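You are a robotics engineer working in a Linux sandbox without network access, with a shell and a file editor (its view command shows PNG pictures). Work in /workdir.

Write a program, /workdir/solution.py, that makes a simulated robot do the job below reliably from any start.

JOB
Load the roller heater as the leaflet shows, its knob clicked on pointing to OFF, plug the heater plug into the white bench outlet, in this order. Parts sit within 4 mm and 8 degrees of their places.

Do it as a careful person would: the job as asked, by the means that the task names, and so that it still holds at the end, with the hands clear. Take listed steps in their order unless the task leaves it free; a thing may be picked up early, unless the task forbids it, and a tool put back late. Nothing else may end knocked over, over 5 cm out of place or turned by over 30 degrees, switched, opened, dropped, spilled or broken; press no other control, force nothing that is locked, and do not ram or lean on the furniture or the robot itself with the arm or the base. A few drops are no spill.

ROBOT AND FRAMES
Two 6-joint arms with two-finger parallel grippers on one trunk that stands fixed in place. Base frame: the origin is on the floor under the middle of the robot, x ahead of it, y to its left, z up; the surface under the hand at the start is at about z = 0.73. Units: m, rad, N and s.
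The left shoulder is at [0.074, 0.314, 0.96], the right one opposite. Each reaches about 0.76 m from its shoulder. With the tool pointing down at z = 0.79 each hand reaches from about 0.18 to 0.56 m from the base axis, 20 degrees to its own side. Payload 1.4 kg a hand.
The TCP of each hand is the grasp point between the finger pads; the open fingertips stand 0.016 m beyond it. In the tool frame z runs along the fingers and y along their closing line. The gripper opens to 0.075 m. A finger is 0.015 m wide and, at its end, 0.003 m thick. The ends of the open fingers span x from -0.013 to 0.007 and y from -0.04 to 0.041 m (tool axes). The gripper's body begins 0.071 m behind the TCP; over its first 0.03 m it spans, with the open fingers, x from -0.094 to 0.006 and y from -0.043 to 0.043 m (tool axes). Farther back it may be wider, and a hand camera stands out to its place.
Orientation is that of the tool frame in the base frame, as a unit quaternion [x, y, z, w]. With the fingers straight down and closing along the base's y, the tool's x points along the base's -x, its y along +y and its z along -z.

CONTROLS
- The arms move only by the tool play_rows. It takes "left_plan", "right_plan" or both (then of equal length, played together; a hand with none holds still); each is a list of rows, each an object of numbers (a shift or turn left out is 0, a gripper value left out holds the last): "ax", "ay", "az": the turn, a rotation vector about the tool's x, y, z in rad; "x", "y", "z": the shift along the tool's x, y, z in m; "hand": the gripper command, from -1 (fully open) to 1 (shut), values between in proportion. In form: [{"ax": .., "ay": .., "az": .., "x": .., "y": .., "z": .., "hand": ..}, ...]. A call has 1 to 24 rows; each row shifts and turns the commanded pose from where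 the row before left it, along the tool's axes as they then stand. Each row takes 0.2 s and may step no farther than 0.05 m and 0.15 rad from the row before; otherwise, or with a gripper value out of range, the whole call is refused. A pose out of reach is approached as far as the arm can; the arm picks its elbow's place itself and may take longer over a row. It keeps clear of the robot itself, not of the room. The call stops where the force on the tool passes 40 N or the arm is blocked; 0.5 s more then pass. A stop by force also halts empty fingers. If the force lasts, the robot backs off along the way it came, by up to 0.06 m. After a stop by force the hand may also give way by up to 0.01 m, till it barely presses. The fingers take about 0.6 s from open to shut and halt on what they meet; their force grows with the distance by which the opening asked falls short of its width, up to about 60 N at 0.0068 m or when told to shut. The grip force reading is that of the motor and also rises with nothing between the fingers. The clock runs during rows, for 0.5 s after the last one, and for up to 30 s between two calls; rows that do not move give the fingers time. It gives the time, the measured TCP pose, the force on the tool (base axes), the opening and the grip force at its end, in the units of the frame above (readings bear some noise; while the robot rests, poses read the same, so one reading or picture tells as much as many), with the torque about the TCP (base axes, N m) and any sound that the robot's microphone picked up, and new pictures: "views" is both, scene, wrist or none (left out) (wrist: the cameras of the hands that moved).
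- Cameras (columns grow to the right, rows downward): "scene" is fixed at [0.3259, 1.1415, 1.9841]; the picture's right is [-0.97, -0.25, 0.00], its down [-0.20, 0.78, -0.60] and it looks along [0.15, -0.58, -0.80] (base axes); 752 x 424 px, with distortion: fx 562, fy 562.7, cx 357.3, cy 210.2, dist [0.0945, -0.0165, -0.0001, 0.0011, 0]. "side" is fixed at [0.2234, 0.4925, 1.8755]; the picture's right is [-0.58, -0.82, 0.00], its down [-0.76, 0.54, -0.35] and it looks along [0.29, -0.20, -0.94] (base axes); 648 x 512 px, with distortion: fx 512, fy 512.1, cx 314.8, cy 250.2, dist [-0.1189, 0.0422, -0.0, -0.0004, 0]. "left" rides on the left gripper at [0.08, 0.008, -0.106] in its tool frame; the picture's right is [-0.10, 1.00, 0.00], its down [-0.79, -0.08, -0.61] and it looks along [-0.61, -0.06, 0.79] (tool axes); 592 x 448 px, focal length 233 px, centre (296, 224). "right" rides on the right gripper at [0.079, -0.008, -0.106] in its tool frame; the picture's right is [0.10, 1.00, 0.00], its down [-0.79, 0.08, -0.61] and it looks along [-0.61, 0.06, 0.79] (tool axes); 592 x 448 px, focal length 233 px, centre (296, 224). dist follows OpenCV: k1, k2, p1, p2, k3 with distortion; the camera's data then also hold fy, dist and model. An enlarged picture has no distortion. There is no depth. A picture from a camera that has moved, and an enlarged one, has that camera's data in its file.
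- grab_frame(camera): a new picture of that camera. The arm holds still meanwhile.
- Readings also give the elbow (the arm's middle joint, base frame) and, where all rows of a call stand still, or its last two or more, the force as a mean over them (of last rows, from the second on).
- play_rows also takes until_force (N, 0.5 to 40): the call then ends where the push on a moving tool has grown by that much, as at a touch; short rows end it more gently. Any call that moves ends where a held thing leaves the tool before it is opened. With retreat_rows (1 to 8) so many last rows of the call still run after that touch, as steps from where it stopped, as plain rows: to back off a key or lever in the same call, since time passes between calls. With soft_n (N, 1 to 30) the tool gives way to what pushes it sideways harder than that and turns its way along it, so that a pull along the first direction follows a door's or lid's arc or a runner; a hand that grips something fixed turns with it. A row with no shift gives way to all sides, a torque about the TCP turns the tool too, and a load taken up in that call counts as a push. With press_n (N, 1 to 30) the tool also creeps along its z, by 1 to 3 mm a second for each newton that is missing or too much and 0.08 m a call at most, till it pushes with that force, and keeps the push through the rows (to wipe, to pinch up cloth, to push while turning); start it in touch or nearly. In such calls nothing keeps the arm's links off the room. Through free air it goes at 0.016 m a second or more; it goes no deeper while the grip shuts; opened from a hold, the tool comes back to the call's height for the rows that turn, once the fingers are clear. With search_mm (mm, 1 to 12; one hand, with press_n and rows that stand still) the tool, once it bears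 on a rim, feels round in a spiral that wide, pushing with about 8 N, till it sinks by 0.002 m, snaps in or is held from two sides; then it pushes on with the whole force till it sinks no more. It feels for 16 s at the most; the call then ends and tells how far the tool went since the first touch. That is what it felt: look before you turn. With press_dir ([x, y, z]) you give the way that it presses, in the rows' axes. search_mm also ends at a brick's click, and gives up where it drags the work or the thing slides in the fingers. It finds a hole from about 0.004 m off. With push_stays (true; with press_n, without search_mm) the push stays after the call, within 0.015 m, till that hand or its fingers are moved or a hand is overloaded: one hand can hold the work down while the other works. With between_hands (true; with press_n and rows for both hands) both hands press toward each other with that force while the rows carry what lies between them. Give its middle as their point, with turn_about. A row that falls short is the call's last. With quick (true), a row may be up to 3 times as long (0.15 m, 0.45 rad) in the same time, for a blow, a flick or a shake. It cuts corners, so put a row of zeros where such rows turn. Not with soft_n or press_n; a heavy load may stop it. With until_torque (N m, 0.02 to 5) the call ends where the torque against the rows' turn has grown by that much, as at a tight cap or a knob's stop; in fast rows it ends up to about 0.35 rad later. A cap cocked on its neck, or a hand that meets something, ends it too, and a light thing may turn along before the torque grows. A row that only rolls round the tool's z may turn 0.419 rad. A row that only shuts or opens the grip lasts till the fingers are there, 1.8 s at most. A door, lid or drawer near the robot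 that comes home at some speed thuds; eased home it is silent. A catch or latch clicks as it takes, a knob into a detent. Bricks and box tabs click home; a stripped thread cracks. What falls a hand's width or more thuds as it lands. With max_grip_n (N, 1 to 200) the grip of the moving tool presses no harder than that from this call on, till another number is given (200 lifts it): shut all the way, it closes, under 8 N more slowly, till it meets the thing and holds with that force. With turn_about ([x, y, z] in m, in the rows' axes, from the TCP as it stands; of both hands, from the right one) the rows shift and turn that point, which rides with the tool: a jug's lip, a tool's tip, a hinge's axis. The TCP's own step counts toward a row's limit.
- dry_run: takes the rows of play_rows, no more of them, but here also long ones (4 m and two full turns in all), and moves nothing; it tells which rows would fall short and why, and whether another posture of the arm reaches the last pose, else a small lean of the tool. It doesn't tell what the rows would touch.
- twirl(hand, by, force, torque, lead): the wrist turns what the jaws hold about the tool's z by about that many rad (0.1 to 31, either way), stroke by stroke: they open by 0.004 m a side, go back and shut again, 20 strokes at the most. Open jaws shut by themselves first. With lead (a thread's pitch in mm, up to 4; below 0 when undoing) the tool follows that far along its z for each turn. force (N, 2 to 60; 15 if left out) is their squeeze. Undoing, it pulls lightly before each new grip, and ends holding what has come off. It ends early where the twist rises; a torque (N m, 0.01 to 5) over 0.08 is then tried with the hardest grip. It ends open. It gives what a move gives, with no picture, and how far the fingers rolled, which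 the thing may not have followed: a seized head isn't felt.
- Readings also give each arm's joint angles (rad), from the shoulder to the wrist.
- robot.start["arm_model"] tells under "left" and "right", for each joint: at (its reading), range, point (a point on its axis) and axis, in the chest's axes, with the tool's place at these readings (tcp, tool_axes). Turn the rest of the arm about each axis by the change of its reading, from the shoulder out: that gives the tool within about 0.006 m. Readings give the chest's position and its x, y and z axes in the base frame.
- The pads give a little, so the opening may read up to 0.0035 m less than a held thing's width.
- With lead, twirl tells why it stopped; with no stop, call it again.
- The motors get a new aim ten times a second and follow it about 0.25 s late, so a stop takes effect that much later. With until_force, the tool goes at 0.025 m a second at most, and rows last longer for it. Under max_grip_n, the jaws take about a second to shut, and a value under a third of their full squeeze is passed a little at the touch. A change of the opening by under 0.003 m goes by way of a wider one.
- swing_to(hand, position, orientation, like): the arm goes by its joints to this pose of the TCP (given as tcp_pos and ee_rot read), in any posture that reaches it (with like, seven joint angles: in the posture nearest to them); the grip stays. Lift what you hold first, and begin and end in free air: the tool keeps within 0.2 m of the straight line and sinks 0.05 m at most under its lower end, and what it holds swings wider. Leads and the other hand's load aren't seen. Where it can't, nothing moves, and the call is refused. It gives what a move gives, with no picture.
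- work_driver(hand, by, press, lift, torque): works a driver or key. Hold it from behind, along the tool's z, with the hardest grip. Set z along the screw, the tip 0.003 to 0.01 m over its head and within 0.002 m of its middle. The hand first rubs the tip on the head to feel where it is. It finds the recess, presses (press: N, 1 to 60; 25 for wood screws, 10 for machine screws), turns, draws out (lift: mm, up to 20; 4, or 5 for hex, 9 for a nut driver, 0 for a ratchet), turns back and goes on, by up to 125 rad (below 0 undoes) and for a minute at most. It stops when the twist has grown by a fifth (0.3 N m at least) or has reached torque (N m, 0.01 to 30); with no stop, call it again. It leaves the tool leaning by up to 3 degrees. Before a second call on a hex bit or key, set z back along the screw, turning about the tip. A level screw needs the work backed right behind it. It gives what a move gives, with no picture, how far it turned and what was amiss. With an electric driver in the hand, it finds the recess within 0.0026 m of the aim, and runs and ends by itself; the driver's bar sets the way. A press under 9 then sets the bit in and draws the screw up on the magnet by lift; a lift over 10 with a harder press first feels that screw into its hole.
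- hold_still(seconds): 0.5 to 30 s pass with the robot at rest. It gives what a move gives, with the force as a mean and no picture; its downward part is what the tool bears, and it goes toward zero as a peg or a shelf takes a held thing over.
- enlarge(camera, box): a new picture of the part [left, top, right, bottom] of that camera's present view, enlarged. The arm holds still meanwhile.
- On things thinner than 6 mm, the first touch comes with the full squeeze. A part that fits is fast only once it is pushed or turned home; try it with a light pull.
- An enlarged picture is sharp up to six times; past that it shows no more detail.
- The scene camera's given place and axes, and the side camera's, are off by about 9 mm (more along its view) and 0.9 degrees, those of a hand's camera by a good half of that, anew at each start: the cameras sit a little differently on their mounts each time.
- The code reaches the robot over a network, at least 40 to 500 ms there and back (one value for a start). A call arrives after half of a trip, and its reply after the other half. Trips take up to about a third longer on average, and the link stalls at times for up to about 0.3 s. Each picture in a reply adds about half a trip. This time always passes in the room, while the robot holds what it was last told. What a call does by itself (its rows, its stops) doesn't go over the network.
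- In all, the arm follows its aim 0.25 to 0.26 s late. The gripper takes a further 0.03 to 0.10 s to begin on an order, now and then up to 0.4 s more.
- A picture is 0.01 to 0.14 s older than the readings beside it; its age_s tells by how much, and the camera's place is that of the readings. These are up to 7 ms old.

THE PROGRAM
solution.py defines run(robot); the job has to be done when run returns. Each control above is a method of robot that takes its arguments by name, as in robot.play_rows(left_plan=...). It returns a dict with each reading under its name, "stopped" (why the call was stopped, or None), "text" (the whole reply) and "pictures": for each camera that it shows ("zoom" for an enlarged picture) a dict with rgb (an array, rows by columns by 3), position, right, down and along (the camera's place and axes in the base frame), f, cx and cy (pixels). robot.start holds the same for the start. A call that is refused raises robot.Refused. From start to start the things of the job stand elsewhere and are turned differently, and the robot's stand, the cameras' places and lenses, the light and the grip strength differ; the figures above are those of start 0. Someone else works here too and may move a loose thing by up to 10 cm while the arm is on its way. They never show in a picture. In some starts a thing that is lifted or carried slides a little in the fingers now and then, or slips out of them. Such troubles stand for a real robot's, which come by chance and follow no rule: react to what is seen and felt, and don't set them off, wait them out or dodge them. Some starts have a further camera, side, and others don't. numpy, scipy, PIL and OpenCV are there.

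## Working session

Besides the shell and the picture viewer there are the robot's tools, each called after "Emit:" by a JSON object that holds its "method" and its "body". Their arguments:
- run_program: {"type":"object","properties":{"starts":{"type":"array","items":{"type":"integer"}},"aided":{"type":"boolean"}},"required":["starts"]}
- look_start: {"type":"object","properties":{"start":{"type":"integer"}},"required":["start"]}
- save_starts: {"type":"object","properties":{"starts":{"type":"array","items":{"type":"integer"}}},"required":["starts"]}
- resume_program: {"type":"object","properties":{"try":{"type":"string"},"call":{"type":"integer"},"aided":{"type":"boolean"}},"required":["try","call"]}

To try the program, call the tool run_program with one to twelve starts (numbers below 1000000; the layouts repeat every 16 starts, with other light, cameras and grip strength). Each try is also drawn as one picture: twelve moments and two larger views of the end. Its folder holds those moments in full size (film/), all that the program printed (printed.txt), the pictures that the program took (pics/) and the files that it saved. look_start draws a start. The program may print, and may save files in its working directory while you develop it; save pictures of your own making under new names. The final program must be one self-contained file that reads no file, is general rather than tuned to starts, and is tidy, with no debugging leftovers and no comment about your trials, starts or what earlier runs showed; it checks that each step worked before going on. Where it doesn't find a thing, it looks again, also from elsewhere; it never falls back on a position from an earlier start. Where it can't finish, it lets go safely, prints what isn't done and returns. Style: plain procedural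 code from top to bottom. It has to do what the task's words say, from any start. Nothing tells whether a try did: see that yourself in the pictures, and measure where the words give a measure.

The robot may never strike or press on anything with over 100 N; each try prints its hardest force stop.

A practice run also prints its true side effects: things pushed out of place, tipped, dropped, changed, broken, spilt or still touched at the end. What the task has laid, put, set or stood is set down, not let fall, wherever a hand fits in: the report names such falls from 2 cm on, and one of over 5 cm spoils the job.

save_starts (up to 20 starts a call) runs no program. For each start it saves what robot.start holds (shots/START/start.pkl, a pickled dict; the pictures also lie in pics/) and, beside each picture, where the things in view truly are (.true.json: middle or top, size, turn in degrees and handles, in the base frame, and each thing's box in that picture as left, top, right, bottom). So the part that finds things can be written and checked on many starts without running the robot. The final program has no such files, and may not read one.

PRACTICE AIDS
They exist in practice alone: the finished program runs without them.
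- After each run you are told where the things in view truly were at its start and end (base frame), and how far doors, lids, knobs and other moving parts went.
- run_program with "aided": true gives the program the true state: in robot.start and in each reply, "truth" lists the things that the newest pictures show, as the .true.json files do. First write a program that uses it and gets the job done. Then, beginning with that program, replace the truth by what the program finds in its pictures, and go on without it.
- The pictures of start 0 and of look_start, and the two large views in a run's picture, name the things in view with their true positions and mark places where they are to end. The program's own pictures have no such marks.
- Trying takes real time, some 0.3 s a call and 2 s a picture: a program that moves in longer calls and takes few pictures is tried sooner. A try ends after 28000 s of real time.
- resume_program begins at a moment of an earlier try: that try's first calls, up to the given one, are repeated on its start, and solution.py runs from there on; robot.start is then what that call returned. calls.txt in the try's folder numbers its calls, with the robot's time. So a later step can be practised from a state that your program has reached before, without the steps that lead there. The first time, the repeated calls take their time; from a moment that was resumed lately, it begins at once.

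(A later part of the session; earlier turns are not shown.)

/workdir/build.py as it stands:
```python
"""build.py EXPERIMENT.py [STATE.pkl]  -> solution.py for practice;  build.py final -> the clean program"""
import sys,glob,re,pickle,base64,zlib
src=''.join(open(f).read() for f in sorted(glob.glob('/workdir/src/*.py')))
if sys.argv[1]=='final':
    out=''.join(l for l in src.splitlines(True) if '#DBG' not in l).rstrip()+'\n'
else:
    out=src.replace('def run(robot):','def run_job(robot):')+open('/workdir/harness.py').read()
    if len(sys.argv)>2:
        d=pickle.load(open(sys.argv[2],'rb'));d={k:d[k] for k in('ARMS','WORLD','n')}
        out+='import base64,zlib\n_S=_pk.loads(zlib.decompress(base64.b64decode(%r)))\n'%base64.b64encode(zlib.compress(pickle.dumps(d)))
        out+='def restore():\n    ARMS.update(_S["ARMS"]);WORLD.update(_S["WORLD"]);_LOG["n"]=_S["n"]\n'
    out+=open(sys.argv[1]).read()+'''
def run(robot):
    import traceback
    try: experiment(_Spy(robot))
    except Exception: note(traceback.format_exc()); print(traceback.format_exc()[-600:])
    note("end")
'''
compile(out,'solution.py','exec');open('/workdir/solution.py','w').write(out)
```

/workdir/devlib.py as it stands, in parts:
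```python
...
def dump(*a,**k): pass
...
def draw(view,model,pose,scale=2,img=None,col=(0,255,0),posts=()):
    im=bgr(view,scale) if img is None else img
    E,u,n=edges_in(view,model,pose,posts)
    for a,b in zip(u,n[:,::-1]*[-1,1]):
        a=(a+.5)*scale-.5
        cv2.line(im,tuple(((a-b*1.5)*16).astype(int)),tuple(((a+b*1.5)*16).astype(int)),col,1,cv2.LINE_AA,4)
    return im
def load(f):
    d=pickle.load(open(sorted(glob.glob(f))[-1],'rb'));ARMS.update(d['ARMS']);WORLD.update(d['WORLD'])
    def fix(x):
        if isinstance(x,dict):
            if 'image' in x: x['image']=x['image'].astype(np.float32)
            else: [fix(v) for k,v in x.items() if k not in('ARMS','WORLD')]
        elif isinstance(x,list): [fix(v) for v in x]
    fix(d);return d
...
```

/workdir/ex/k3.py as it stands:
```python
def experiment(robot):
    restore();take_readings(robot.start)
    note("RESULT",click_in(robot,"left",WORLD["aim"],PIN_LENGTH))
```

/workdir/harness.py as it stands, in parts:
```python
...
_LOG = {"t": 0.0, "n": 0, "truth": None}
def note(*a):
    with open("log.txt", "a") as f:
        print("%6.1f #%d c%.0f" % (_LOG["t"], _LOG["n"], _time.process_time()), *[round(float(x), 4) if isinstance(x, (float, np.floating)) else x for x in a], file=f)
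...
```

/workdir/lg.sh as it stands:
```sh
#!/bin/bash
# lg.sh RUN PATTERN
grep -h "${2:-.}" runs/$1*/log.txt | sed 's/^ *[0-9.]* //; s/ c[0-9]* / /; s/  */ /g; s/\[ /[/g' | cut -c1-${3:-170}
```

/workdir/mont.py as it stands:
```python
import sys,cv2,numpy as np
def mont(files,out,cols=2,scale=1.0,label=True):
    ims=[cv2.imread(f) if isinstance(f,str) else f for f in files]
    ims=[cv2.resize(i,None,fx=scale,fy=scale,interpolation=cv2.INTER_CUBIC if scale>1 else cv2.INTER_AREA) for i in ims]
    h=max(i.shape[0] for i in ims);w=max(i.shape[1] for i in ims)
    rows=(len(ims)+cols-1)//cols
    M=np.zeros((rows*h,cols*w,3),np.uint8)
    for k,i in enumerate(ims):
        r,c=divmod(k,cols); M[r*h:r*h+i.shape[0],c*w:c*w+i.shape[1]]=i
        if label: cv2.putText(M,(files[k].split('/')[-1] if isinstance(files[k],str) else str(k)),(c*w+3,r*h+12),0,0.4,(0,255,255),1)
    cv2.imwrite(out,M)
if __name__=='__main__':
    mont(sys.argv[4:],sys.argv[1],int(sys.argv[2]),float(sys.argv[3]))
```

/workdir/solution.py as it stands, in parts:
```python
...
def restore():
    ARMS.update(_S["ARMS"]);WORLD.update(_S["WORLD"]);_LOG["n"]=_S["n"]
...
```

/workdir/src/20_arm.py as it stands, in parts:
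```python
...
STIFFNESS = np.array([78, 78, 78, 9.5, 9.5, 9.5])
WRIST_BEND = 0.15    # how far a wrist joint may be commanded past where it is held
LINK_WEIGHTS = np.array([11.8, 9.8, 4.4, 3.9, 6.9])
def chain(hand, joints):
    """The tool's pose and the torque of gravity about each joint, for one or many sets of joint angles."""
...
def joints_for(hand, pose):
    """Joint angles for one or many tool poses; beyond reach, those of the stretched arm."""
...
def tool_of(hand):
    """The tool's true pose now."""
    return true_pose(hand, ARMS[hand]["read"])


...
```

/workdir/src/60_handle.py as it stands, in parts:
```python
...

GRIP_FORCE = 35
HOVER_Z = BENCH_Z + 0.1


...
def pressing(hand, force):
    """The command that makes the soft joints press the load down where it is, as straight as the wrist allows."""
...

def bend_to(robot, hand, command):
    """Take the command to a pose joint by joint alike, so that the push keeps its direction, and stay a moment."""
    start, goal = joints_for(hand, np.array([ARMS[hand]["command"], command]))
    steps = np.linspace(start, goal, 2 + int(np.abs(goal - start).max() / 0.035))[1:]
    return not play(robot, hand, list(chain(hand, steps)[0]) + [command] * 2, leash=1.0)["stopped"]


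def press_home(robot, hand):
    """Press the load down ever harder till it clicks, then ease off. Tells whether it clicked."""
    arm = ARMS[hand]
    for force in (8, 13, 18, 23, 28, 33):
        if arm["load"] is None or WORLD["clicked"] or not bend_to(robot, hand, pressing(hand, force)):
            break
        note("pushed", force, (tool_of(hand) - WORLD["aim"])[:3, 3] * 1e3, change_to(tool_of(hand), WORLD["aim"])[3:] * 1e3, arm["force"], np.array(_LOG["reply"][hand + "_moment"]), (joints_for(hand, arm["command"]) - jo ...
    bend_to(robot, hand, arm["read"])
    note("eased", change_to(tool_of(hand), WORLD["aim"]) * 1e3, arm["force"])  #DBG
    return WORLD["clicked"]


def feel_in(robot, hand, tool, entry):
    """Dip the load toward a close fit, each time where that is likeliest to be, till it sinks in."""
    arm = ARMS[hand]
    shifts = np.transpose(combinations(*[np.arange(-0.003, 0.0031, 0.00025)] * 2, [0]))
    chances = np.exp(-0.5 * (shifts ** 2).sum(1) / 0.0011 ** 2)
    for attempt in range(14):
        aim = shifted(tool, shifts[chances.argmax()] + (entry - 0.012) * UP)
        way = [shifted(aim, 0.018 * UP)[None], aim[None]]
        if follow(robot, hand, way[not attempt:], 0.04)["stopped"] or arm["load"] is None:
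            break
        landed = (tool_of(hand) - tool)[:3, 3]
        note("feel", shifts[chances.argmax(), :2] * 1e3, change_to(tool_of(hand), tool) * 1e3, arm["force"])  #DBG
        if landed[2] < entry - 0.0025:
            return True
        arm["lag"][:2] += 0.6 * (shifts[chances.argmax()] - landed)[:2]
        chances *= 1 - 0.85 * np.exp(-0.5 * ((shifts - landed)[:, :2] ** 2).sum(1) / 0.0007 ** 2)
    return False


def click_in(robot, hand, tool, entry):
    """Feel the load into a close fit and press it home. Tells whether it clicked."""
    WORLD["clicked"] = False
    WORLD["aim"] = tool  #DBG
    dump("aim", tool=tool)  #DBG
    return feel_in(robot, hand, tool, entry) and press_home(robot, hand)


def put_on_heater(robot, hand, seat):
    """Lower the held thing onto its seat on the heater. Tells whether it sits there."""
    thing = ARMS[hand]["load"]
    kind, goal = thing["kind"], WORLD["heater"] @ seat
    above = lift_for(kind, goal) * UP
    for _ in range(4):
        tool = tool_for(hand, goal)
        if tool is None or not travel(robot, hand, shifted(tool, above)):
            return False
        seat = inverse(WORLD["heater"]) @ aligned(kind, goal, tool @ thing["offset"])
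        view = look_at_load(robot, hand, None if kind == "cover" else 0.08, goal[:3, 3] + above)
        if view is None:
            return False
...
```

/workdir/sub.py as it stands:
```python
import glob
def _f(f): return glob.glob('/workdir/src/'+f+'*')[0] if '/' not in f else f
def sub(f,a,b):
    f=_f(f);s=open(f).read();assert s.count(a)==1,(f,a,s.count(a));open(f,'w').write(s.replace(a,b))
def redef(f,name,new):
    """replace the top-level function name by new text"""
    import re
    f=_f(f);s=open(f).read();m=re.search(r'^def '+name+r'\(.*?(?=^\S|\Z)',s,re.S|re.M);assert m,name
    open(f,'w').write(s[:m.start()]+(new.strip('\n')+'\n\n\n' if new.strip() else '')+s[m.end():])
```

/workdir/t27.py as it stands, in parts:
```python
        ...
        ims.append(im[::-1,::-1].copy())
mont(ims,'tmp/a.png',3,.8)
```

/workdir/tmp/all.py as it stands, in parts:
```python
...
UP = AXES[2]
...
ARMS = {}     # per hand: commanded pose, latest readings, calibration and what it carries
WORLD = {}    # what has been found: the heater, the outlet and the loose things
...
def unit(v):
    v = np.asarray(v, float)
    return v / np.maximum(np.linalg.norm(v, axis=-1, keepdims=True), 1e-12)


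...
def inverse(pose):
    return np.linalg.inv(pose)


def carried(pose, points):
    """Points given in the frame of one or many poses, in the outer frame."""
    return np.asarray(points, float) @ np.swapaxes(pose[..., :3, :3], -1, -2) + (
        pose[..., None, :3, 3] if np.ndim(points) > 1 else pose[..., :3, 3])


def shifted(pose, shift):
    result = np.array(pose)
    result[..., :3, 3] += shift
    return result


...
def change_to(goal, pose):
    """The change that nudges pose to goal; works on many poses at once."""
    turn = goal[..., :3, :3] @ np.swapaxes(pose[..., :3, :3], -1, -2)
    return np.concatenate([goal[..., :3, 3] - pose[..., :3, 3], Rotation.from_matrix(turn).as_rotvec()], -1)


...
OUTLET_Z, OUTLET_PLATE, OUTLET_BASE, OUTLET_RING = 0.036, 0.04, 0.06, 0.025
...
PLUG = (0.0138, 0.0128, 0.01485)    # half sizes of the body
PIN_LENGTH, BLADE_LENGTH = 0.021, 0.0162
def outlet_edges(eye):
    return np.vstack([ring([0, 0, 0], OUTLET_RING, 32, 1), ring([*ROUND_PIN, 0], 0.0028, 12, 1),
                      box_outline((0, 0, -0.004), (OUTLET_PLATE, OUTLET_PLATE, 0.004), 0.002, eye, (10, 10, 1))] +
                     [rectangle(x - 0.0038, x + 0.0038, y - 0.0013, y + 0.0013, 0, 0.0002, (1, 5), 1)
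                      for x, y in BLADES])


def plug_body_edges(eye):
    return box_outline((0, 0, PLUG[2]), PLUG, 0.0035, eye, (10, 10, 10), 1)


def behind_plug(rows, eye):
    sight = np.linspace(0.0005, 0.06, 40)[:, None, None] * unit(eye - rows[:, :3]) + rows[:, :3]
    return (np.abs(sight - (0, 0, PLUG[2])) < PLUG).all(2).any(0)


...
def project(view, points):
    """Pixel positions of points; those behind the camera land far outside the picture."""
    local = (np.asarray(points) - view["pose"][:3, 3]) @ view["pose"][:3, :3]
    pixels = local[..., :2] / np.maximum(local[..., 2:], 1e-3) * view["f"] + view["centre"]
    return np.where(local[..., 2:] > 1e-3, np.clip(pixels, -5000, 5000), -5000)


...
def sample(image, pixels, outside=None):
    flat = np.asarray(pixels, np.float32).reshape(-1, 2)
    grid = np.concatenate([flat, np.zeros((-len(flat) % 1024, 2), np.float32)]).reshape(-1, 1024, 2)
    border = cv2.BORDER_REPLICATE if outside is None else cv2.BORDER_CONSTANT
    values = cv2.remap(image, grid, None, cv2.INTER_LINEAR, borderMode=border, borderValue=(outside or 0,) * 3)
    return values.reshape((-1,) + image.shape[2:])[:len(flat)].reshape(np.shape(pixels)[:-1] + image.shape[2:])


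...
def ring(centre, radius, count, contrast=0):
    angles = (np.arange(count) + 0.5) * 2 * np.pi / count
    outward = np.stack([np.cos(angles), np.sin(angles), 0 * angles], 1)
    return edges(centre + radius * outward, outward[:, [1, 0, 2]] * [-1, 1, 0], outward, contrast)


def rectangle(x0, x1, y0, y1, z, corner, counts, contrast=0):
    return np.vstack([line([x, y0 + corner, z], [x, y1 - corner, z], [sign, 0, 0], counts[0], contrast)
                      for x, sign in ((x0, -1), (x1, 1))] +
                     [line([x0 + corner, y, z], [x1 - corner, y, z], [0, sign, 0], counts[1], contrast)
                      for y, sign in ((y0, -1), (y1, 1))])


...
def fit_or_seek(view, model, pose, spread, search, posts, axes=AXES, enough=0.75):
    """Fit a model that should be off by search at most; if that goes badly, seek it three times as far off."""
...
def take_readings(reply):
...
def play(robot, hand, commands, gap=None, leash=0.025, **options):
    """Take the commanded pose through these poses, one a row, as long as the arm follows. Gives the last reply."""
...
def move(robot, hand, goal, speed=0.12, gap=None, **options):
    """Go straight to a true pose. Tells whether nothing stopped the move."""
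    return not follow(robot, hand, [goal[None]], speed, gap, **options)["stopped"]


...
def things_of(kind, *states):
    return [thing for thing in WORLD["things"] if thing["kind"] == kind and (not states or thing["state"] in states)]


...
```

Emit:
{"method": "resume_program", "body": {"try": "022_start6", "call": 191}}

```text
start 6: the program ran to its end; ended at 338 s after 4 calls; force stops 0; side effects: hr plug is still touched; hr cord is still touched; picture: runs/023_start6/film.png
truly, at the start (base frame, m): large heated roller middle [0.401, -0.078, 0.761], turned -87.0 degrees; large heated roller middle [0.379, -0.211, 0.761], turned -6.0 degrees; large heated roller middle [0.436, 0.313, 0.761], turned 99.0 degrees; large heated roller middle [0.427, -0.288, 0.761], turned -38.0 degrees; medium heated roller middle [0.522, -0.032, 0.761], turned -27.0 degrees; medium heated roller middle [0.396, 0.187, 0.761], turned 124.0 degrees; medium heated roller middle [0.46, -0.137, 0.761], turned 66.0 degrees; medium heated roller middle [0.322, -0.138, 0.761], turned -36.0 degrees; small heated roller middle [0.523, -0.114, 0.761], turned -20.0 degrees; small heated roller middle [0.695, 0.02, 0.761], turned -124.0 degrees; small heated roller middle [0.484, -0.208, 0.761], turned 125.0 degrees; small heated roller middle [0.445, 0.039, 0.761], turned -169.0 degrees; small heated roller middle [0.573, -0.285, 0.761], turned 35.0 degrees; roller pin pot middle [0.512, 0.431, 0.752], turned 147.0 degrees; clear roller cover middle [0.646, 0.557, 0.779], turned -98.0 degrees; heat knob middle [0.461, 0.384, 0.739], turned -126.0 degrees
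truly, at the end (base frame, m): large heated roller middle [0.401, -0.078, 0.761], turned -87.0 degrees; large heated roller middle [0.379, -0.211, 0.761], turned -6.0 degrees; large heated roller middle [0.436, 0.313, 0.761], turned 99.0 degrees; large heated roller middle [0.427, -0.288, 0.761], turned -38.0 degrees; medium heated roller middle [0.522, -0.032, 0.761], turned -27.0 degrees; medium heated roller middle [0.396, 0.187, 0.761], turned 124.0 degrees; medium heated roller middle [0.46, -0.137, 0.761], turned 66.0 degrees; medium heated roller middle [0.322, -0.138, 0.761], turned -36.0 degrees; small heated roller middle [0.523, -0.114, 0.761], turned -20.0 degrees; small heated roller middle [0.695, 0.02, 0.761], turned -124.0 degrees; small heated roller middle [0.484, -0.208, 0.761], turned 125.0 degrees; small heated roller middle [0.445, 0.039, 0.761], turned -169.0 degrees; small heated roller middle [0.573, -0.285, 0.761], turned 35.0 degrees; roller pin pot middle [0.512, 0.431, 0.752], turned 147.0 degrees; clear roller cover middle [0.646, 0.557, 0.779], turned -98.0 degrees; heat knob middle [0.524, 0.106, 0.775], turned -100.0 degrees
```

```bash
cd /workdir; ./lg.sh 023
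```

```text
#192 feel [0. 0.] [2.8 -0.62 15.53 -5.3 -10.29 -1.51] [0.2 -0.5 0.7]
#193 pushed 8 [1.28 0.47 5.03] [-0.39 -2.77 -1.47] [2.4 -2. 4.8] [-0.13 -0.09 0.01] [0. 51.91 -31.65 147.47 18.02 0.78]
#194 text: stopped in row 4 (left hand): the arm was blocked; the commanded pose is now the measured one
#194 resync left stopped in row 4 (left hand): the arm was blocked; the commanded pose is now the measured one [-1.2 0.5 1.9]
#195 eased [2.47 -0.87 2.24 -4.12 -12.73 3.12] [-0.8 1.1 2.1]
#195 RESULT False
#195 end
```

```bash
cd /workdir && python - <<'E'
from sub import *
sub('20','WRIST_BEND = 0.15 ','WRIST_BEND = 0.22 ')
redef('60','bend_to','''
def bend_to(robot, hand, command):
    """Take the command to a pose row by row and all joints alike, so that the push keeps its direction."""
    start, goal = joints_for(hand, np.array([ARMS[hand]["command"], command]))
    steps = np.linspace(start, goal, 2 + int(np.abs(goal - start).sum() / 0.08))[1:]
    return not any(play(robot, hand, [step], leash=1.0)["stopped"] for step in chain(hand, steps)[0])
''')
sub('60','for force in (8, 13, 18, 23, 28, 33):','for force in (8, 12, 16, 20, 23, 26, 29, 32):')
E
python build.py ex/k3.py runs/022_start6/d0191_aim.pkl
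```

```text
(no output)
```

Emit:
{"method": "resume_program", "body": {"try": "022_start6", "call": 191}}

```text
start 6: the program ran to its end; ended at 338 s after 7 calls; force stops 0; side effects: hr plug is still touched; hr cord is still touched; picture: runs/024_start6/film.png
truly, at the start (base frame, m): large heated roller middle [0.401, -0.078, 0.761], turned -87.0 degrees; large heated roller middle [0.379, -0.211, 0.761], turned -6.0 degrees; large heated roller middle [0.436, 0.313, 0.761], turned 99.0 degrees; large heated roller middle [0.427, -0.288, 0.761], turned -38.0 degrees; medium heated roller middle [0.522, -0.032, 0.761], turned -27.0 degrees; medium heated roller middle [0.396, 0.187, 0.761], turned 124.0 degrees; medium heated roller middle [0.46, -0.137, 0.761], turned 66.0 degrees; medium heated roller middle [0.322, -0.138, 0.761], turned -36.0 degrees; small heated roller middle [0.523, -0.114, 0.761], turned -20.0 degrees; small heated roller middle [0.695, 0.02, 0.761], turned -124.0 degrees; small heated roller middle [0.484, -0.208, 0.761], turned 125.0 degrees; small heated roller middle [0.445, 0.039, 0.761], turned -169.0 degrees; small heated roller middle [0.573, -0.285, 0.761], turned 35.0 degrees; roller pin pot middle [0.512, 0.431, 0.752], turned 147.0 degrees; clear roller cover middle [0.646, 0.557, 0.779], turned -98.0 degrees; heat knob middle [0.461, 0.384, 0.739], turned -126.0 degrees
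truly, at the end (base frame, m): large heated roller middle [0.401, -0.078, 0.761], turned -87.0 degrees; large heated roller middle [0.379, -0.211, 0.761], turned -6.0 degrees; large heated roller middle [0.436, 0.313, 0.761], turned 99.0 degrees; large heated roller middle [0.427, -0.288, 0.761], turned -38.0 degrees; medium heated roller middle [0.522, -0.032, 0.761], turned -27.0 degrees; medium heated roller middle [0.396, 0.187, 0.761], turned 124.0 degrees; medium heated roller middle [0.46, -0.137, 0.761], turned 66.0 degrees; medium heated roller middle [0.322, -0.138, 0.761], turned -36.0 degrees; small heated roller middle [0.523, -0.114, 0.761], turned -20.0 degrees; small heated roller middle [0.695, 0.02, 0.761], turned -124.0 degrees; small heated roller middle [0.484, -0.208, 0.761], turned 125.0 degrees; small heated roller middle [0.445, 0.039, 0.761], turned -169.0 degrees; small heated roller middle [0.573, -0.285, 0.761], turned 35.0 degrees; roller pin pot middle [0.512, 0.431, 0.752], turned 147.0 degrees; clear roller cover middle [0.646, 0.557, 0.779], turned -98.0 degrees; heat knob middle [0.524, 0.106, 0.775], turned -100.0 degrees
```

```bash
cd /workdir; ./lg.sh 024
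```

```text
#192 feel [0. 0.] [2.91 -0.8 15.33 -5.29 -10.28 -1.47] [0.6 -0.8 0.6]
#196 pushed 8 [1.1 0.33 5.13] [1.21 -1.48 -0.14] [2.1 -2.9 4.5] [-0.13 -0.07 0.06] [0.6 52.76 -32.52 144. 16.11 1.49]
#197 text: stopped in row 1 (left hand): the arm was blocked; the commanded pose is now the measured one
#197 resync left stopped in row 1 (left hand): the arm was blocked; the commanded pose is now the measured one [-0.3 0. 0.2]
#198 eased [2.35 -0.9 4.64 -5.79 -12.01 2.36] [0. 0.9 1.4]
#198 RESULT False
#198 end
```

```bash
cd /workdir && python - <<'E'
from sub import *
sub('20','WRIST_BEND = 0.22 ','WRIST_BEND = 0.11 ')
redef('60','bend_to','''
def bend_to(robot, hand, command):
    """Take the command to a pose with all joints alike, so that the push keeps its direction."""
    start, goal = joints_for(hand, np.array([ARMS[hand]["command"], command]))
    steps = np.linspace(start, goal, 2 + int(np.abs(goal - start).sum() / 0.07))[1:]
    return not play(robot, hand, chain(hand, steps)[0], leash=1.0)["stopped"]
''')
E
python build.py ex/k3.py runs/022_start6/d0191_aim.pkl
```

```text
(no output)
```

Emit:
{"method": "resume_program", "body": {"try": "022_start6", "call": 191}}

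```text
start 6: the program ran to its end; ended at 337 s after 5 calls; force stops 0; side effects: hr plug is still touched; hr cord is still touched; picture: runs/025_start6/film.png
truly, at the start (base frame, m): large heated roller middle [0.401, -0.078, 0.761], turned -87.0 degrees; large heated roller middle [0.379, -0.211, 0.761], turned -6.0 degrees; large heated roller middle [0.436, 0.313, 0.761], turned 99.0 degrees; large heated roller middle [0.427, -0.288, 0.761], turned -38.0 degrees; medium heated roller middle [0.522, -0.032, 0.761], turned -27.0 degrees; medium heated roller middle [0.396, 0.187, 0.761], turned 124.0 degrees; medium heated roller middle [0.46, -0.137, 0.761], turned 66.0 degrees; medium heated roller middle [0.322, -0.138, 0.761], turned -36.0 degrees; small heated roller middle [0.523, -0.114, 0.761], turned -20.0 degrees; small heated roller middle [0.695, 0.02, 0.761], turned -124.0 degrees; small heated roller middle [0.484, -0.208, 0.761], turned 125.0 degrees; small heated roller middle [0.445, 0.039, 0.761], turned -169.0 degrees; small heated roller middle [0.573, -0.285, 0.761], turned 35.0 degrees; roller pin pot middle [0.512, 0.431, 0.752], turned 147.0 degrees; clear roller cover middle [0.646, 0.557, 0.779], turned -98.0 degrees; heat knob middle [0.461, 0.384, 0.739], turned -126.0 degrees
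truly, at the end (base frame, m): large heated roller middle [0.401, -0.078, 0.761], turned -87.0 degrees; large heated roller middle [0.379, -0.211, 0.761], turned -6.0 degrees; large heated roller middle [0.436, 0.313, 0.761], turned 99.0 degrees; large heated roller middle [0.427, -0.288, 0.761], turned -38.0 degrees; medium heated roller middle [0.522, -0.032, 0.761], turned -27.0 degrees; medium heated roller middle [0.396, 0.187, 0.761], turned 124.0 degrees; medium heated roller middle [0.46, -0.137, 0.761], turned 66.0 degrees; medium heated roller middle [0.322, -0.138, 0.761], turned -36.0 degrees; small heated roller middle [0.523, -0.114, 0.761], turned -20.0 degrees; small heated roller middle [0.695, 0.02, 0.761], turned -124.0 degrees; small heated roller middle [0.484, -0.208, 0.761], turned 125.0 degrees; small heated roller middle [0.445, 0.039, 0.761], turned -169.0 degrees; small heated roller middle [0.573, -0.285, 0.761], turned 35.0 degrees; roller pin pot middle [0.512, 0.431, 0.752], turned 147.0 degrees; clear roller cover middle [0.646, 0.557, 0.779], turned -98.0 degrees; heat knob middle [0.524, 0.106, 0.775], turned -100.0 degrees
```

```bash
cd /workdir; ./lg.sh 025
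```

```text
#192 feel [0. 0.] [2.6 -0.71 14.84 -6.97 -9.57 -2.27] [-0.3 -0.3 0.8]
#193 pushed 8 [1.2 0.21 5.13] [-2.67 -5.69 -4.94] [2.6 -1.9 4.5] [-0.08 -0.07 0.02] [-0.74 51.88 -24.42 128.24 19.42 -0.98]
#194 pushed 12 [1.05 -0.35 -0.18] [-1.32 -5.26 -1.49] [2.2 -0.8 9. ] [0.04 0.1 0.12] [-0.85 78.78 -45.89 120.49 23.17 8.44]
#195 text: stopped in row 2 (left hand): the arm was blocked; the commanded pose is now the measured one
#195 resync left stopped in row 2 (left hand): the arm was blocked; the commanded pose is now the measured one [-2.3 3.2 3.1]
#196 eased [1.49 -2.36 -0.26 -7.43 -9.31 2.7 ] [-1.6 1.3 1.5]
#196 RESULT False
#196 end
```

```bash
cd /workdir && cat > ex/k4.py <<'E'
def path(hand,command,step=0.07):
    start, goal = joints_for(hand, np.array([ARMS[hand]["command"], command]))
    return chain(hand,np.linspace(start, goal, 2 + int(np.abs(goal - start).sum() / step))[1:])[0]
def st(tag,h="left"):
    arm=ARMS[h];c=change_to(arm["command"],arm["read"])
    note(tag,change_to(tool_of(h),WORLD["aim"])*1e3,arm["force"],np.array(_LOG["reply"][h+"_moment"]),"lag %.3f %.3f"%(np.linalg.norm(c[:3]),np.linalg.norm(c[3:])),WORLD["clicked"])
def experiment(robot):
    global WRIST_BEND
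    restore();take_readings(robot.start);h="left";arm=ARMS[h]
    feel_in(robot,h,WORLD["aim"],PIN_LENGTH)
    bend_to(robot,h,pressing(h,7));st("7");bend_to(robot,h,arm["read"]);st("ease")
    for wb,F in ((0.11,16),(0.2,16),(0.11,24),(0.2,24)):
        WRIST_BEND=wb
        play(robot,h,path(h,pressing(h,F+6)),leash=1,until_force=F);st("until %s %s"%(wb,F))
        play(robot,h,path(h,arm["read"]),leash=1);st("ease")
    for wb,F in ((0.11,16),(0.2,16),(0.2,22)):
        WRIST_BEND=wb;c=pressing(h,F);p=list(path(h,c))+[c]*3
        play(robot,h,p,leash=1,press_n=F,press_dir=(arm["command"][:3,:3].T@-UP).tolist());st("press %s %s"%(wb,F))
        play(robot,h,path(h,arm["read"]),leash=1);st("ease")
        move(robot,h,shifted(tool_of(h),-0.02*UP),until_force=1);st("reset")
E
python build.py ex/k4.py runs/022_start6/d0191_aim.pkl
```

```text
(no output)
```

Emit:
{"method": "resume_program", "body": {"try": "022_start6", "call": 191}}

```text
start 6: the program ran to its end; ended at 377 s after 20 calls; force stops 0; side effects: hr plug is still touched; hr cord is still touched; picture: runs/026_start6/film.png
truly, at the start (base frame, m): large heated roller middle [0.401, -0.078, 0.761], turned -87.0 degrees; large heated roller middle [0.379, -0.211, 0.761], turned -6.0 degrees; large heated roller middle [0.436, 0.313, 0.761], turned 99.0 degrees; large heated roller middle [0.427, -0.288, 0.761], turned -38.0 degrees; medium heated roller middle [0.522, -0.032, 0.761], turned -27.0 degrees; medium heated roller middle [0.396, 0.187, 0.761], turned 124.0 degrees; medium heated roller middle [0.46, -0.137, 0.761], turned 66.0 degrees; medium heated roller middle [0.322, -0.138, 0.761], turned -36.0 degrees; small heated roller middle [0.523, -0.114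, 0.761], turned -20.0 degrees; small heated roller middle [0.695, 0.02, 0.761], turned -124.0 degrees; small heated roller middle [0.484, -0.208, 0.761], turned 125.0 degrees; small heated roller middle [0.445, 0.039, 0.761], turned -169.0 degrees; small heated roller middle [0.573, -0.285, 0.761], turned 35.0 degrees; roller pin pot middle [0.512, 0.431, 0.752], turned 147.0 degrees; clear roller cover middle [0.646, 0.557, 0.779], turned -98.0 degrees; heat knob middle [0.461, 0.384, 0.739], turned -126.0 degrees
truly, at the end (base frame, m): large heated roller middle [0.401, -0.078, 0.761], turned -87.0 degrees; large heated roller middle [0.379, -0.211, 0.761], turned -6.0 degrees; large heated roller middle [0.436, 0.313, 0.761], turned 99.0 degrees; large heated roller middle [0.427, -0.288, 0.761], turned -38.0 degrees; medium heated roller middle [0.522, -0.032, 0.761], turned -27.0 degrees; medium heated roller middle [0.396, 0.187, 0.761], turned 124.0 degrees; medium heated roller middle [0.46, -0.137, 0.761], turned 66.0 degrees; medium heated roller middle [0.322, -0.138, 0.761], turned -36.0 degrees; small heated roller middle [0.523, -0.114, 0.761], turned -20.0 degrees; small heated roller middle [0.695, 0.02, 0.761], turned -124.0 degrees; small heated roller middle [0.484, -0.208, 0.761], turned 125.0 degrees; small heated roller middle [0.445, 0.039, 0.761], turned -169.0 degrees; small heated roller middle [0.573, -0.285, 0.761], turned 35.0 degrees; roller pin pot middle [0.512, 0.431, 0.752], turned 147.0 degrees; clear roller cover middle [0.646, 0.557, 0.779], turned -98.0 degrees; heat knob middle [0.524, 0.106, 0.775], turned -100.0 degrees
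```

```bash
cd /workdir; ./lg.sh 026 . 250 | grep -v resync
```

```text
#192 feel [0. 0.] [2.91 -0.8 15.33 -5.29 -10.28 -1.47] [0.6 -0.8 0.6]
#193 7 [0.93 -1.1 5.7 -4.61 -3.8 -3.01] [6.4 -4.5 3.3] [-0.11 -0.06 0.01] lag 0.068 0.197 True
#194 ease [1.87 -2.17 6.75 -9.78 -9.32 -5.23] [-4.3 2.9 0.1] [-0.01 0.03 0.11] lag 0.002 0.008 True
#195 text: stopped in row 5 (left hand): the force on the tool changed by as much as was asked; the commanded pose now lies on the row's line, as far along as the tool got
#195 until 0.11 16 [1.92 -2. 1.17 -12.23 -4.33 2.64] [0.4 1. 1.3] [0.03 0.03 0.07] lag 0.000 0.000 True
#196 ease [1.86 -1.98 1.07 -12.23 -4.33 2.49] [-0.9 1.2 1.5] [0.04 0.09 0.05] lag 0.000 0.000 True
#197 text: heard: snap | stopped in row 7 (left hand): the force on the tool changed by as much as was asked; the commanded pose now lies on the row's line, as far along as the tool got
#197 until 0.2 16 [1.9 -2.69 -3.27 -8.54 -7.81 6.98] [-1.8 2.3 2.1] [0.16 0.07 0.01] lag 0.000 0.000 True
#198 ease [1.85 -2.67 -3.37 -8.54 -7.82 6.83] [-1.3 0.6 1.4] [0.13 0.09 0.03] lag 0.000 0.000 True
#199 text: stopped in row 6 (left hand): the force on the tool changed by as much as was asked; the commanded pose now lies on the row's line, as far along as the tool got
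#199 until 0.11 24 [2.31 -3.18 -3.83 -15.7 -16.38 9.67] [-3.9 1.6 0.7] [0.03 -0.13 0.05] lag 0.000 0.000 True
#200 ease [2.16 -3.2 -3.92 -14.96 -16.71 7.61] [-2.8 1.9 2.3] [0.03 -0.07 0.06] lag 0.000 0.002 True
#201 text: stopped in row 7 (left hand): the force on the tool changed by as much as was asked; the commanded pose now lies on the row's line, as far along as the tool got
#201 until 0.2 24 [2.21 -3.09 -3.85 -15.7 -21.25 10.34] [-2. 1.9 0.4] [-0.01 -0.08 0.03] lag 0.000 0.000 True
#202 ease [2.22 -3.09 -3.95 -15.34 -20.42 11.03] [-2.5 1.4 0.6] [0.01 -0.03 0.01] lag 0.000 0.001 True
#203 press 0.11 16 [-0.05 -3.71 -10.39 -3.76 -8.86 11.6 ] [-9.2 7.3 21.9] [0.14 0.08 0. ] lag 0.116 0.262 True
#204 ease [1.07 -5.27 -5.66 -11.25 -15.3 8.66] [-8.6 6.8 6.8] [0.04 -0.01 0.02] lag 0.005 0.010 True
#205 text: stopped in row 1 (left hand): the force on the tool changed by as much as was asked; the commanded pose now lies on the row's line, as far along as the tool got
#205 reset [1.41 -4.77 -3.36 -11.33 -15.29 7.99] [0.8 -1.5 -1.1] [-0.04 -0.15 0.08] lag 0.000 0.000 True
#206 text: stopped in row 10 (left hand): the arm was blocked; the commanded pose is now the measured one
#206 press 0.2 16 [1.3 -4.97 -3.55 -12.99 -14.57 7.23] [-2.7 -0.1 -0.3] [0.01 -0.14 0.1 ] lag 0.000 0.000 True
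#207 ease [1.3 -4.86 -3.85 -12.99 -14.57 7.23] [-3.1 2.3 0.7] [-0.05 -0.18 0.02] lag 0.000 0.000 True
#208 text: stopped in row 1 (left hand): the force on the tool changed by as much as was asked; the commanded pose now lies on the row's line, as far along as the tool got
#208 reset [2.39 -3.99 -2.64 -13.09 -14.56 7.25] [4.4 -3.1 -1.4] [0.01 -0.13 0.1 ] lag 0.000 0.000 True
#209 text: stopped in row 10 (left hand): the arm was blocked; the commanded pose is now the measured one
#209 press 0.2 22 [1.33 -3.6 -4.24 -20.49 -21.13 8.95] [-5.6 3.9 -0.1] [0. -0.15 0.06] lag 0.000 0.000 True
#210 ease [1.2 -3.73 -4.53 -19.1 -19.8 6.36] [-5.2 3.2 1.4] [0.01 -0.09 0.03] lag 0.000 0.003 True
#211 text: stopped in row 1 (left hand): the force on the tool changed by as much as was asked; the commanded pose now lies on the row's line, as far along as the tool got
#211 reset [1.92 -3.98 -3.26 -21.17 -22.76 8.4 ] [-1.1 2. 1.9] [0.09 -0.02 0.05] lag 0.000 0.000 True
#211 end
```

```bash
cd /workdir && python - <<'E'
from sub import *
sub('20','WRIST_BEND = 0.11 ','WRIST_BEND = 0.2 ')
redef('60','bend_to','''
def bend_to(robot, hand, command, **options):
    """Take the command to a pose with all joints alike, so that the push keeps its direction."""
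    start, goal = joints_for(hand, np.array([ARMS[hand]["command"], command]))
    steps = np.linspace(start, goal, 2 + int(np.abs(goal - start).sum() / 0.07))[1:]
    play(robot, hand, chain(hand, steps)[0], leash=1.0, **options)
''')
redef('60','press_home','')
redef('60','click_in','''
def click_in(robot, hand, tool, entry):
    """Feel the load into a close fit and press it down, ever harder, till it clicks. Tells whether it did."""
    arm = ARMS[hand]
    WORLD["clicked"] = False
    WORLD["aim"] = tool  #DBG
    dump("aim", tool=tool)  #DBG
    if not feel_in(robot, hand, tool, entry):
        return False
    for force in PRESSES[arm["load"]["kind"]]:
        if arm["load"] is None or WORLD["clicked"]:
            break
        if force < 10:
            bend_to(robot, hand, pressing(hand, force))
        else:
            bend_to(robot, hand, pressing(hand, force + 8), until_force=force)
        note("pushed", force, change_to(tool_of(hand), tool) * 1e3, arm["force"])  #DBG
        bend_to(robot, hand, shifted(arm["read"], 0.001 * UP))
    return WORLD["clicked"]
''')
sub('60','GRIP_FORCE = 35\n','GRIP_FORCE = 35\nPRESSES = {"knob": (7, 9, 13, 9, 17), "plug": (6, 16, 18, 22, 26, 30)}\n')
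sub('60','(entry - 0.012) * UP)','(entry - 0.011) * UP)')
sub('60','+= 0.6 * (shifts','+= 0.5 * (shifts')
E
ls runs/*/d*plugged.pkl
cat > t29.py <<'E'
from devlib import *
VERB=False
for f in sorted(glob.glob('runs/*/d*plugged.pkl')):
    d=load(f);view=d['view'];expected=things_of("outlet")[0]["pose"];spread=[0.003] * 3 + [0.01, 0.01, 0.02]
    out=[]
    for gap in (0,.002,.004,.007,.010,.013):
        def model(eye):
            rows=outlet_edges(eye);lift=np.r_[0,0,gap,np.zeros(7)]
            return np.vstack([plug_body_edges(eye-gap*UP)+lift,rows[~behind_plug(rows-lift,eye-gap*UP)]])
        out.append(fit_or_seek(view,model,expected,spread,0.004,(),enough=.8)[1])
    print(f,np.round(out,2))
E
python t29.py
```

```text
runs/020_start1/d0577_plugged.pkl
runs/020_start1/d0581_plugged.pkl
runs/020_start13/d0489_plugged.pkl
runs/022_start1/d0229_plugged.pkl
runs/022_start13/d0208_plugged.pkl
runs/022_start6/d0209_plugged.pkl
runs/022_start9/d0231_plugged.pkl
runs/020_start1/d0577_plugged.pkl [0.39 0.41 0.4  0.35 0.32 0.3 ]
runs/020_start1/d0581_plugged.pkl [0.53 0.47 0.4  0.36 0.34 0.31]
runs/020_start13/d0489_plugged.pkl [0.64 0.45 0.39 0.43 0.36 0.28]
runs/022_start1/d0229_plugged.pkl [0.54 0.6  0.44 0.37 0.36 0.34]
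runs/022_start13/d0208_plugged.pkl [0.52 0.51 0.63 0.54 0.46 0.42]
runs/022_start6/d0209_plugged.pkl [0.51 0.49 0.51 0.51 0.59 0.44]
runs/022_start9/d0231_plugged.pkl [0.62 0.58 0.59 0.43 0.38 0.37]
```

```bash
cd /workdir && cat > t29.py <<'E'
from devlib import *
VERB=False
ims=[]
for f,gap in zip(sorted(glob.glob('runs/*/d*plugged.pkl')),(0,0,0,.003,.005,.01,.003)):
    d=load(f);view=d['view'];expected=things_of("outlet")[0]["pose"];spread=[0.003] * 3 + [0.01, 0.01, 0.02]
    def model(eye):
        rows=outlet_edges(eye);lift=np.r_[0,0,gap,np.zeros(7)]
        return np.vstack([plug_body_edges(eye-gap*UP)+lift,rows[~behind_plug(rows-lift,eye-gap*UP)]])
    p,s=fit_or_seek(view,model,expected,spread,0.004,(),enough=.8)
    print(f,s,change_to(p,expected)*1e3)
    ims.append(draw(view,model,p,1)[::-1,::-1])
mont([ims[k] for k in (0,1,2,3,4,6)],'tmp/a.png',3,1)
E
python t29.py
```

```text
runs/020_start1/d0577_plugged.pkl 0.39344262295081966 [ 0.233  1.069  0.18  -3.669 -3.981 -1.61 ]
runs/020_start1/d0581_plugged.pkl 0.5294117647058824 [-0.031 -0.577  0.027  0.664 -7.313 -4.963]
runs/020_start13/d0489_plugged.pkl 0.639344262295082 [ 1.143 -0.284 -0.949 -2.15  -1.277  2.994]
runs/022_start1/d0229_plugged.pkl 0.4330708661417323 [ 1.421 -2.342  0.231 -2.008  1.331  0.378]
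runs/022_start13/d0208_plugged.pkl 0.6766917293233082 [ 0.31   0.325  0.063  0.475 -4.755 -1.964]
runs/022_start6/d0209_plugged.pkl 0.5949367088607594 [ 0.714 -1.045 -0.414 -1.902 -4.543 10.755]
runs/022_start9/d0231_plugged.pkl 0.5590551181102362 [-0.296 -0.337  0.439  3.062 -5.461  3.24 ]
```

View /workdir/tmp/a.png

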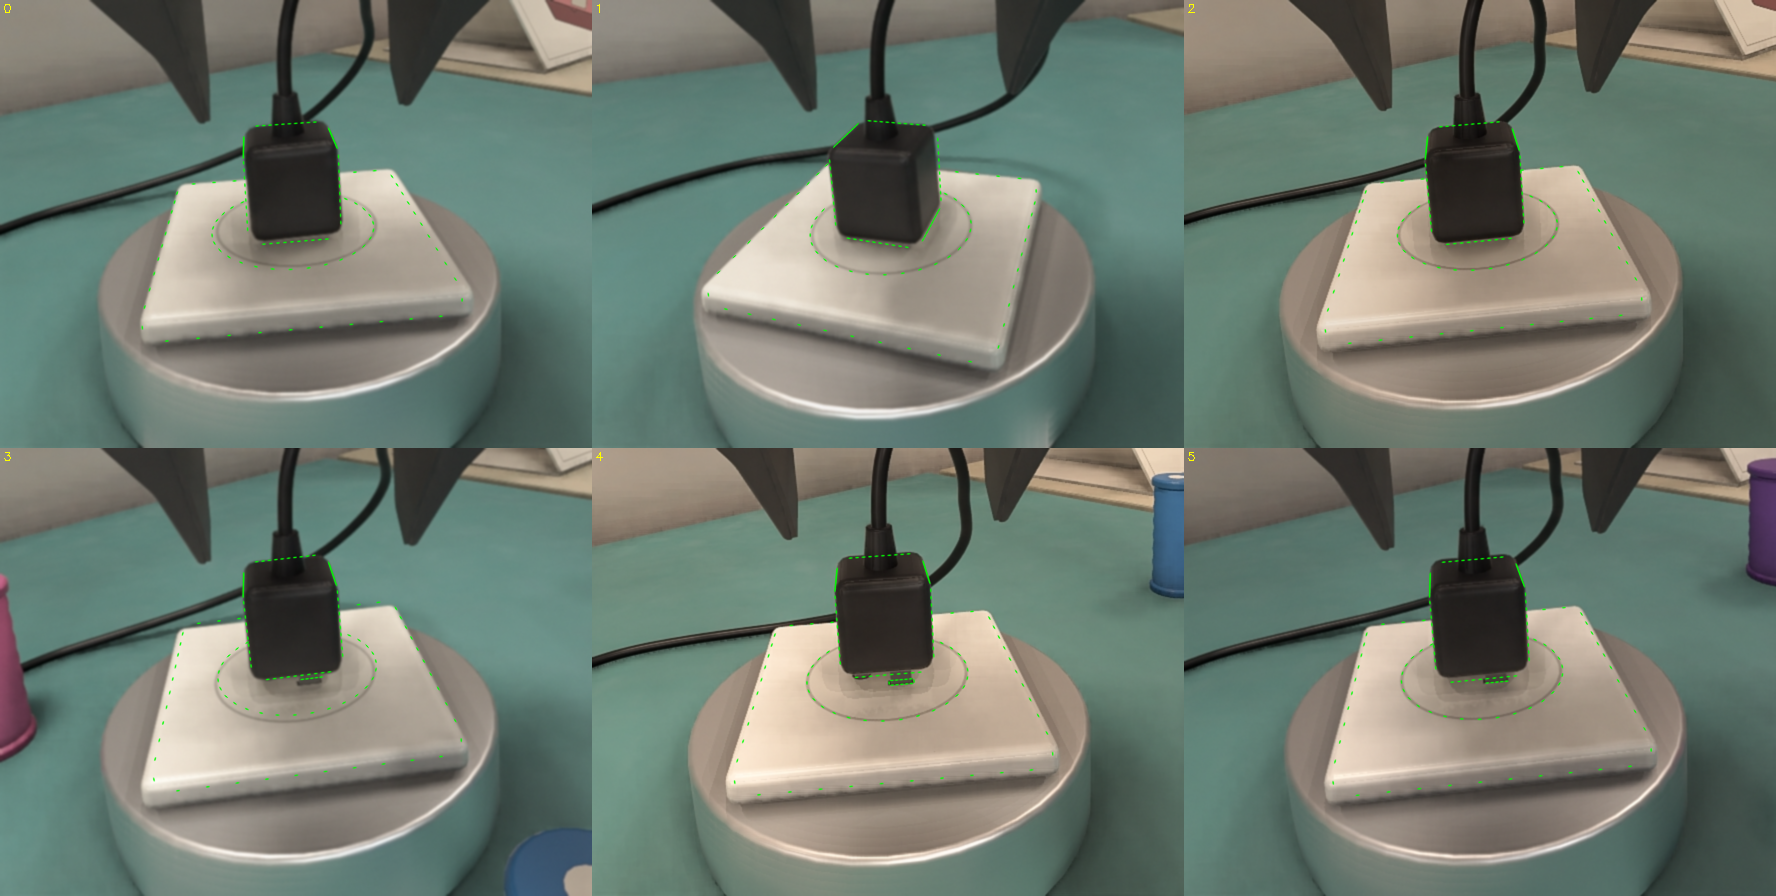

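```bash
cd /workdir && cat > t29.py <<'E'
from devlib import *
VERB=False
def ringm(eye):
    rows=ring([0,0,0],OUTLET_RING,64,1);rows=np.vstack([rows,outlet_edges(eye)[44:-24]])
    return rows[~behind_plug(rows,eye)]
for f in sorted(glob.glob('runs/*/d*plugged.pkl')):
  for model in (filled_outlet_edges,ringm):
    d=load(f);view=d['view'];expected=things_of("outlet")[0]["pose"];spread=[0.003] * 3 + [0.01, 0.01, 0.02]
    o,s=fit_or_seek(view,model,expected,spread,0.004,(),enough=.8)
    fits=[fit_or_seek(view,plug_body_edges,shifted(o,h*UP),[0.0005,0.0005,0.003]+[0.02]*3,0.002,(),enough=0) for h in (0,.003,.006,.009,.012)]
    print(f,round(s,2),change_to(o,expected)[:3]*1e3,[(round((p-o)[2,3]*1e3,1),round(q,2)) for p,q in fits])
E
python t29.py
```

```text
runs/020_start1/d0577_plugged.pkl 0.74 [-3.129  3.3    2.508] [(np.float64(0.9), 0.43), (np.float64(3.2), 0.22), (np.float64(4.8), 0.18), (np.float64(8.8), 0.18), (np.float64(12.6), 0.12)]
runs/020_start1/d0577_plugged.pkl 0.63 [-0.681  0.382  0.722] [(np.float64(0.8), 0.43), (np.float64(2.3), 0.27), (np.float64(5.3), 0.13), (np.float64(9.6), 0.12), (np.float64(12.4), 0.07)]
runs/020_start1/d0581_plugged.pkl 0.71 [-2.45  -0.002  1.386] [(np.float64(-0.5), 0.43), (np.float64(2.1), 0.32), (np.float64(4.9), 0.17), (np.float64(9.1), 0.13), (np.float64(12.6), 0.1)]
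runs/020_start1/d0581_plugged.pkl 0.73 [-1.214 -0.339  0.684] [(np.float64(-0.3), 0.4), (np.float64(1.2), 0.33), (np.float64(5.1), 0.15), (np.float64(8.9), 0.13), (np.float64(11.0), 0.12)]
runs/020_start13/d0489_plugged.pkl 0.61 [-0.55   0.956  0.244] [(np.float64(0.4), 0.43), (np.float64(0.5), 0.5), (np.float64(5.9), 0.13), (np.float64(9.6), 0.13), (np.float64(12.0), 0.07)]
runs/020_start13/d0489_plugged.pkl 0.75 [-0.597  0.991  0.267] [(np.float64(0.4), 0.5), (np.float64(0.5), 0.52), (np.float64(5.7), 0.12), (np.float64(9.6), 0.13), (np.float64(12.0), 0.07)]
runs/022_start1/d0229_plugged.pkl 0.5 [-2.373  2.213  1.469] [(np.float64(0.0), 0.45), (np.float64(1.8), 0.45), (np.float64(5.3), 0.42), (np.float64(9.2), 0.15), (np.float64(12.8), 0.17)]
runs/022_start1/d0229_plugged.pkl 0.63 [-0.43   0.897  0.401] [(np.float64(-0.5), 0.37), (np.float64(4.1), 0.42), (np.float64(5.0), 0.48), (np.float64(9.0), 0.18), (np.float64(13.1), 0.17)]
runs/022_start13/d0208_plugged.pkl 0.66 [-0.35   1.213  0.649] [(np.float64(-0.1), 0.43), (np.float64(4.3), 0.6), (np.float64(5.3), 0.55), (np.float64(6.0), 0.57), (np.float64(12.4), 0.18)]
runs/022_start13/d0208_plugged.pkl 0.77 [-0.356  1.217  0.647] [(np.float64(-0.1), 0.42), (np.float64(4.3), 0.6), (np.float64(5.3), 0.55), (np.float64(6.0), 0.57), (np.float64(12.4), 0.18)]
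runs/022_start6/d0209_plugged.pkl 0.65 [-0.774  0.808  0.597] [(np.float64(1.2), 0.5), (np.float64(3.4), 0.42), (np.float64(5.7), 0.37), (np.float64(9.4), 0.58), (np.float64(9.5), 0.57)]
runs/022_start6/d0209_plugged.pkl 0.73 [-0.517  0.522  0.484] [(np.float64(1.3), 0.52), (np.float64(3.5), 0.48), (np.float64(5.8), 0.38), (np.float64(9.5), 0.67), (np.float64(9.5), 0.68)]
runs/022_start9/d0231_plugged.pkl 0.61 [-2.761  2.007  2.067] [(np.float64(-0.2), 0.37), (np.float64(3.5), 0.43), (np.float64(4.8), 0.5), (np.float64(9.2), 0.12), (np.float64(13.1), 0.17)]
runs/022_start9/d0231_plugged.pkl 0.72 [-0.625  0.408  0.803] [(np.float64(-0.6), 0.42), (np.float64(3.8), 0.43), (np.float64(4.5), 0.48), (np.float64(9.1), 0.17), (np.float64(12.9), 0.13)]
```

```bash
cd /workdir && python - <<'E'
from sub import *
redef('25','filled_outlet_edges','''
def filled_outlet_edges(eye):
    rows = np.vstack([outlet_edges(eye), ring([0, 0, 0], OUTLET_RING, 31, 1)])
    return rows[~behind_plug(rows, eye) & (np.hypot(rows[:, 0], rows[:, 1]) > PLUG[0])]
''')
E
cat > t29.py <<'E'
from devlib import *
VERB=False
for f in sorted(glob.glob('runs/*/d*plugged.pkl')):
    d=load(f);view=d['view'];expected=things_of("outlet")[0]["pose"];spread=[0.003] * 3 + [0.01, 0.01, 0.02]
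    o,s=fit_or_seek(view,filled_outlet_edges,expected,spread,0.004,())
    out=[]
    for z in np.arange(0,.008,.001):
        rows=rectangle(-PLUG[0],PLUG[0],-PLUG[1],PLUG[1],z,0.005,(8,8))
        rows=rows[(unit(carried(inverse(o),view['pose'][:3,3]))*rows[:,6:9]).sum(1)>0.4]
        g=sample(view['image'],project(view,carried(o,rows[:,:3]))).mean(1)
        face=np.median(sample(view['image'],project(view,carried(o,ring([0,0,0],.03,16)[:,:3]))).mean(1))
        out.append(np.median(g)/face)
    print(f,round(s,2),np.round(out,2))
E
python t29.py
```

```text
runs/020_start1/d0577_plugged.pkl 0.64 [0.55 0.53 0.49 0.17 0.21 0.24 0.25 0.25]
runs/020_start1/d0581_plugged.pkl 0.74 [0.65 0.57 0.52 0.22 0.21 0.24 0.26 0.27]
runs/020_start13/d0489_plugged.pkl 0.74 [0.56 0.53 0.3  0.14 0.2  0.21 0.23 0.24]
runs/022_start1/d0229_plugged.pkl 0.62 [0.69 0.64 0.62 0.62 0.6  0.58 0.49 0.28]
runs/022_start13/d0208_plugged.pkl 0.76 [0.77 0.77 0.7  0.67 0.67 0.64 0.45 0.41]
runs/022_start6/d0209_plugged.pkl 0.71 [0.9  0.79 0.72 0.66 0.44 0.44 0.41 0.45]
runs/022_start9/d0231_plugged.pkl 0.72 [0.67 0.62 0.61 0.61 0.59 0.56 0.39 0.23]
```

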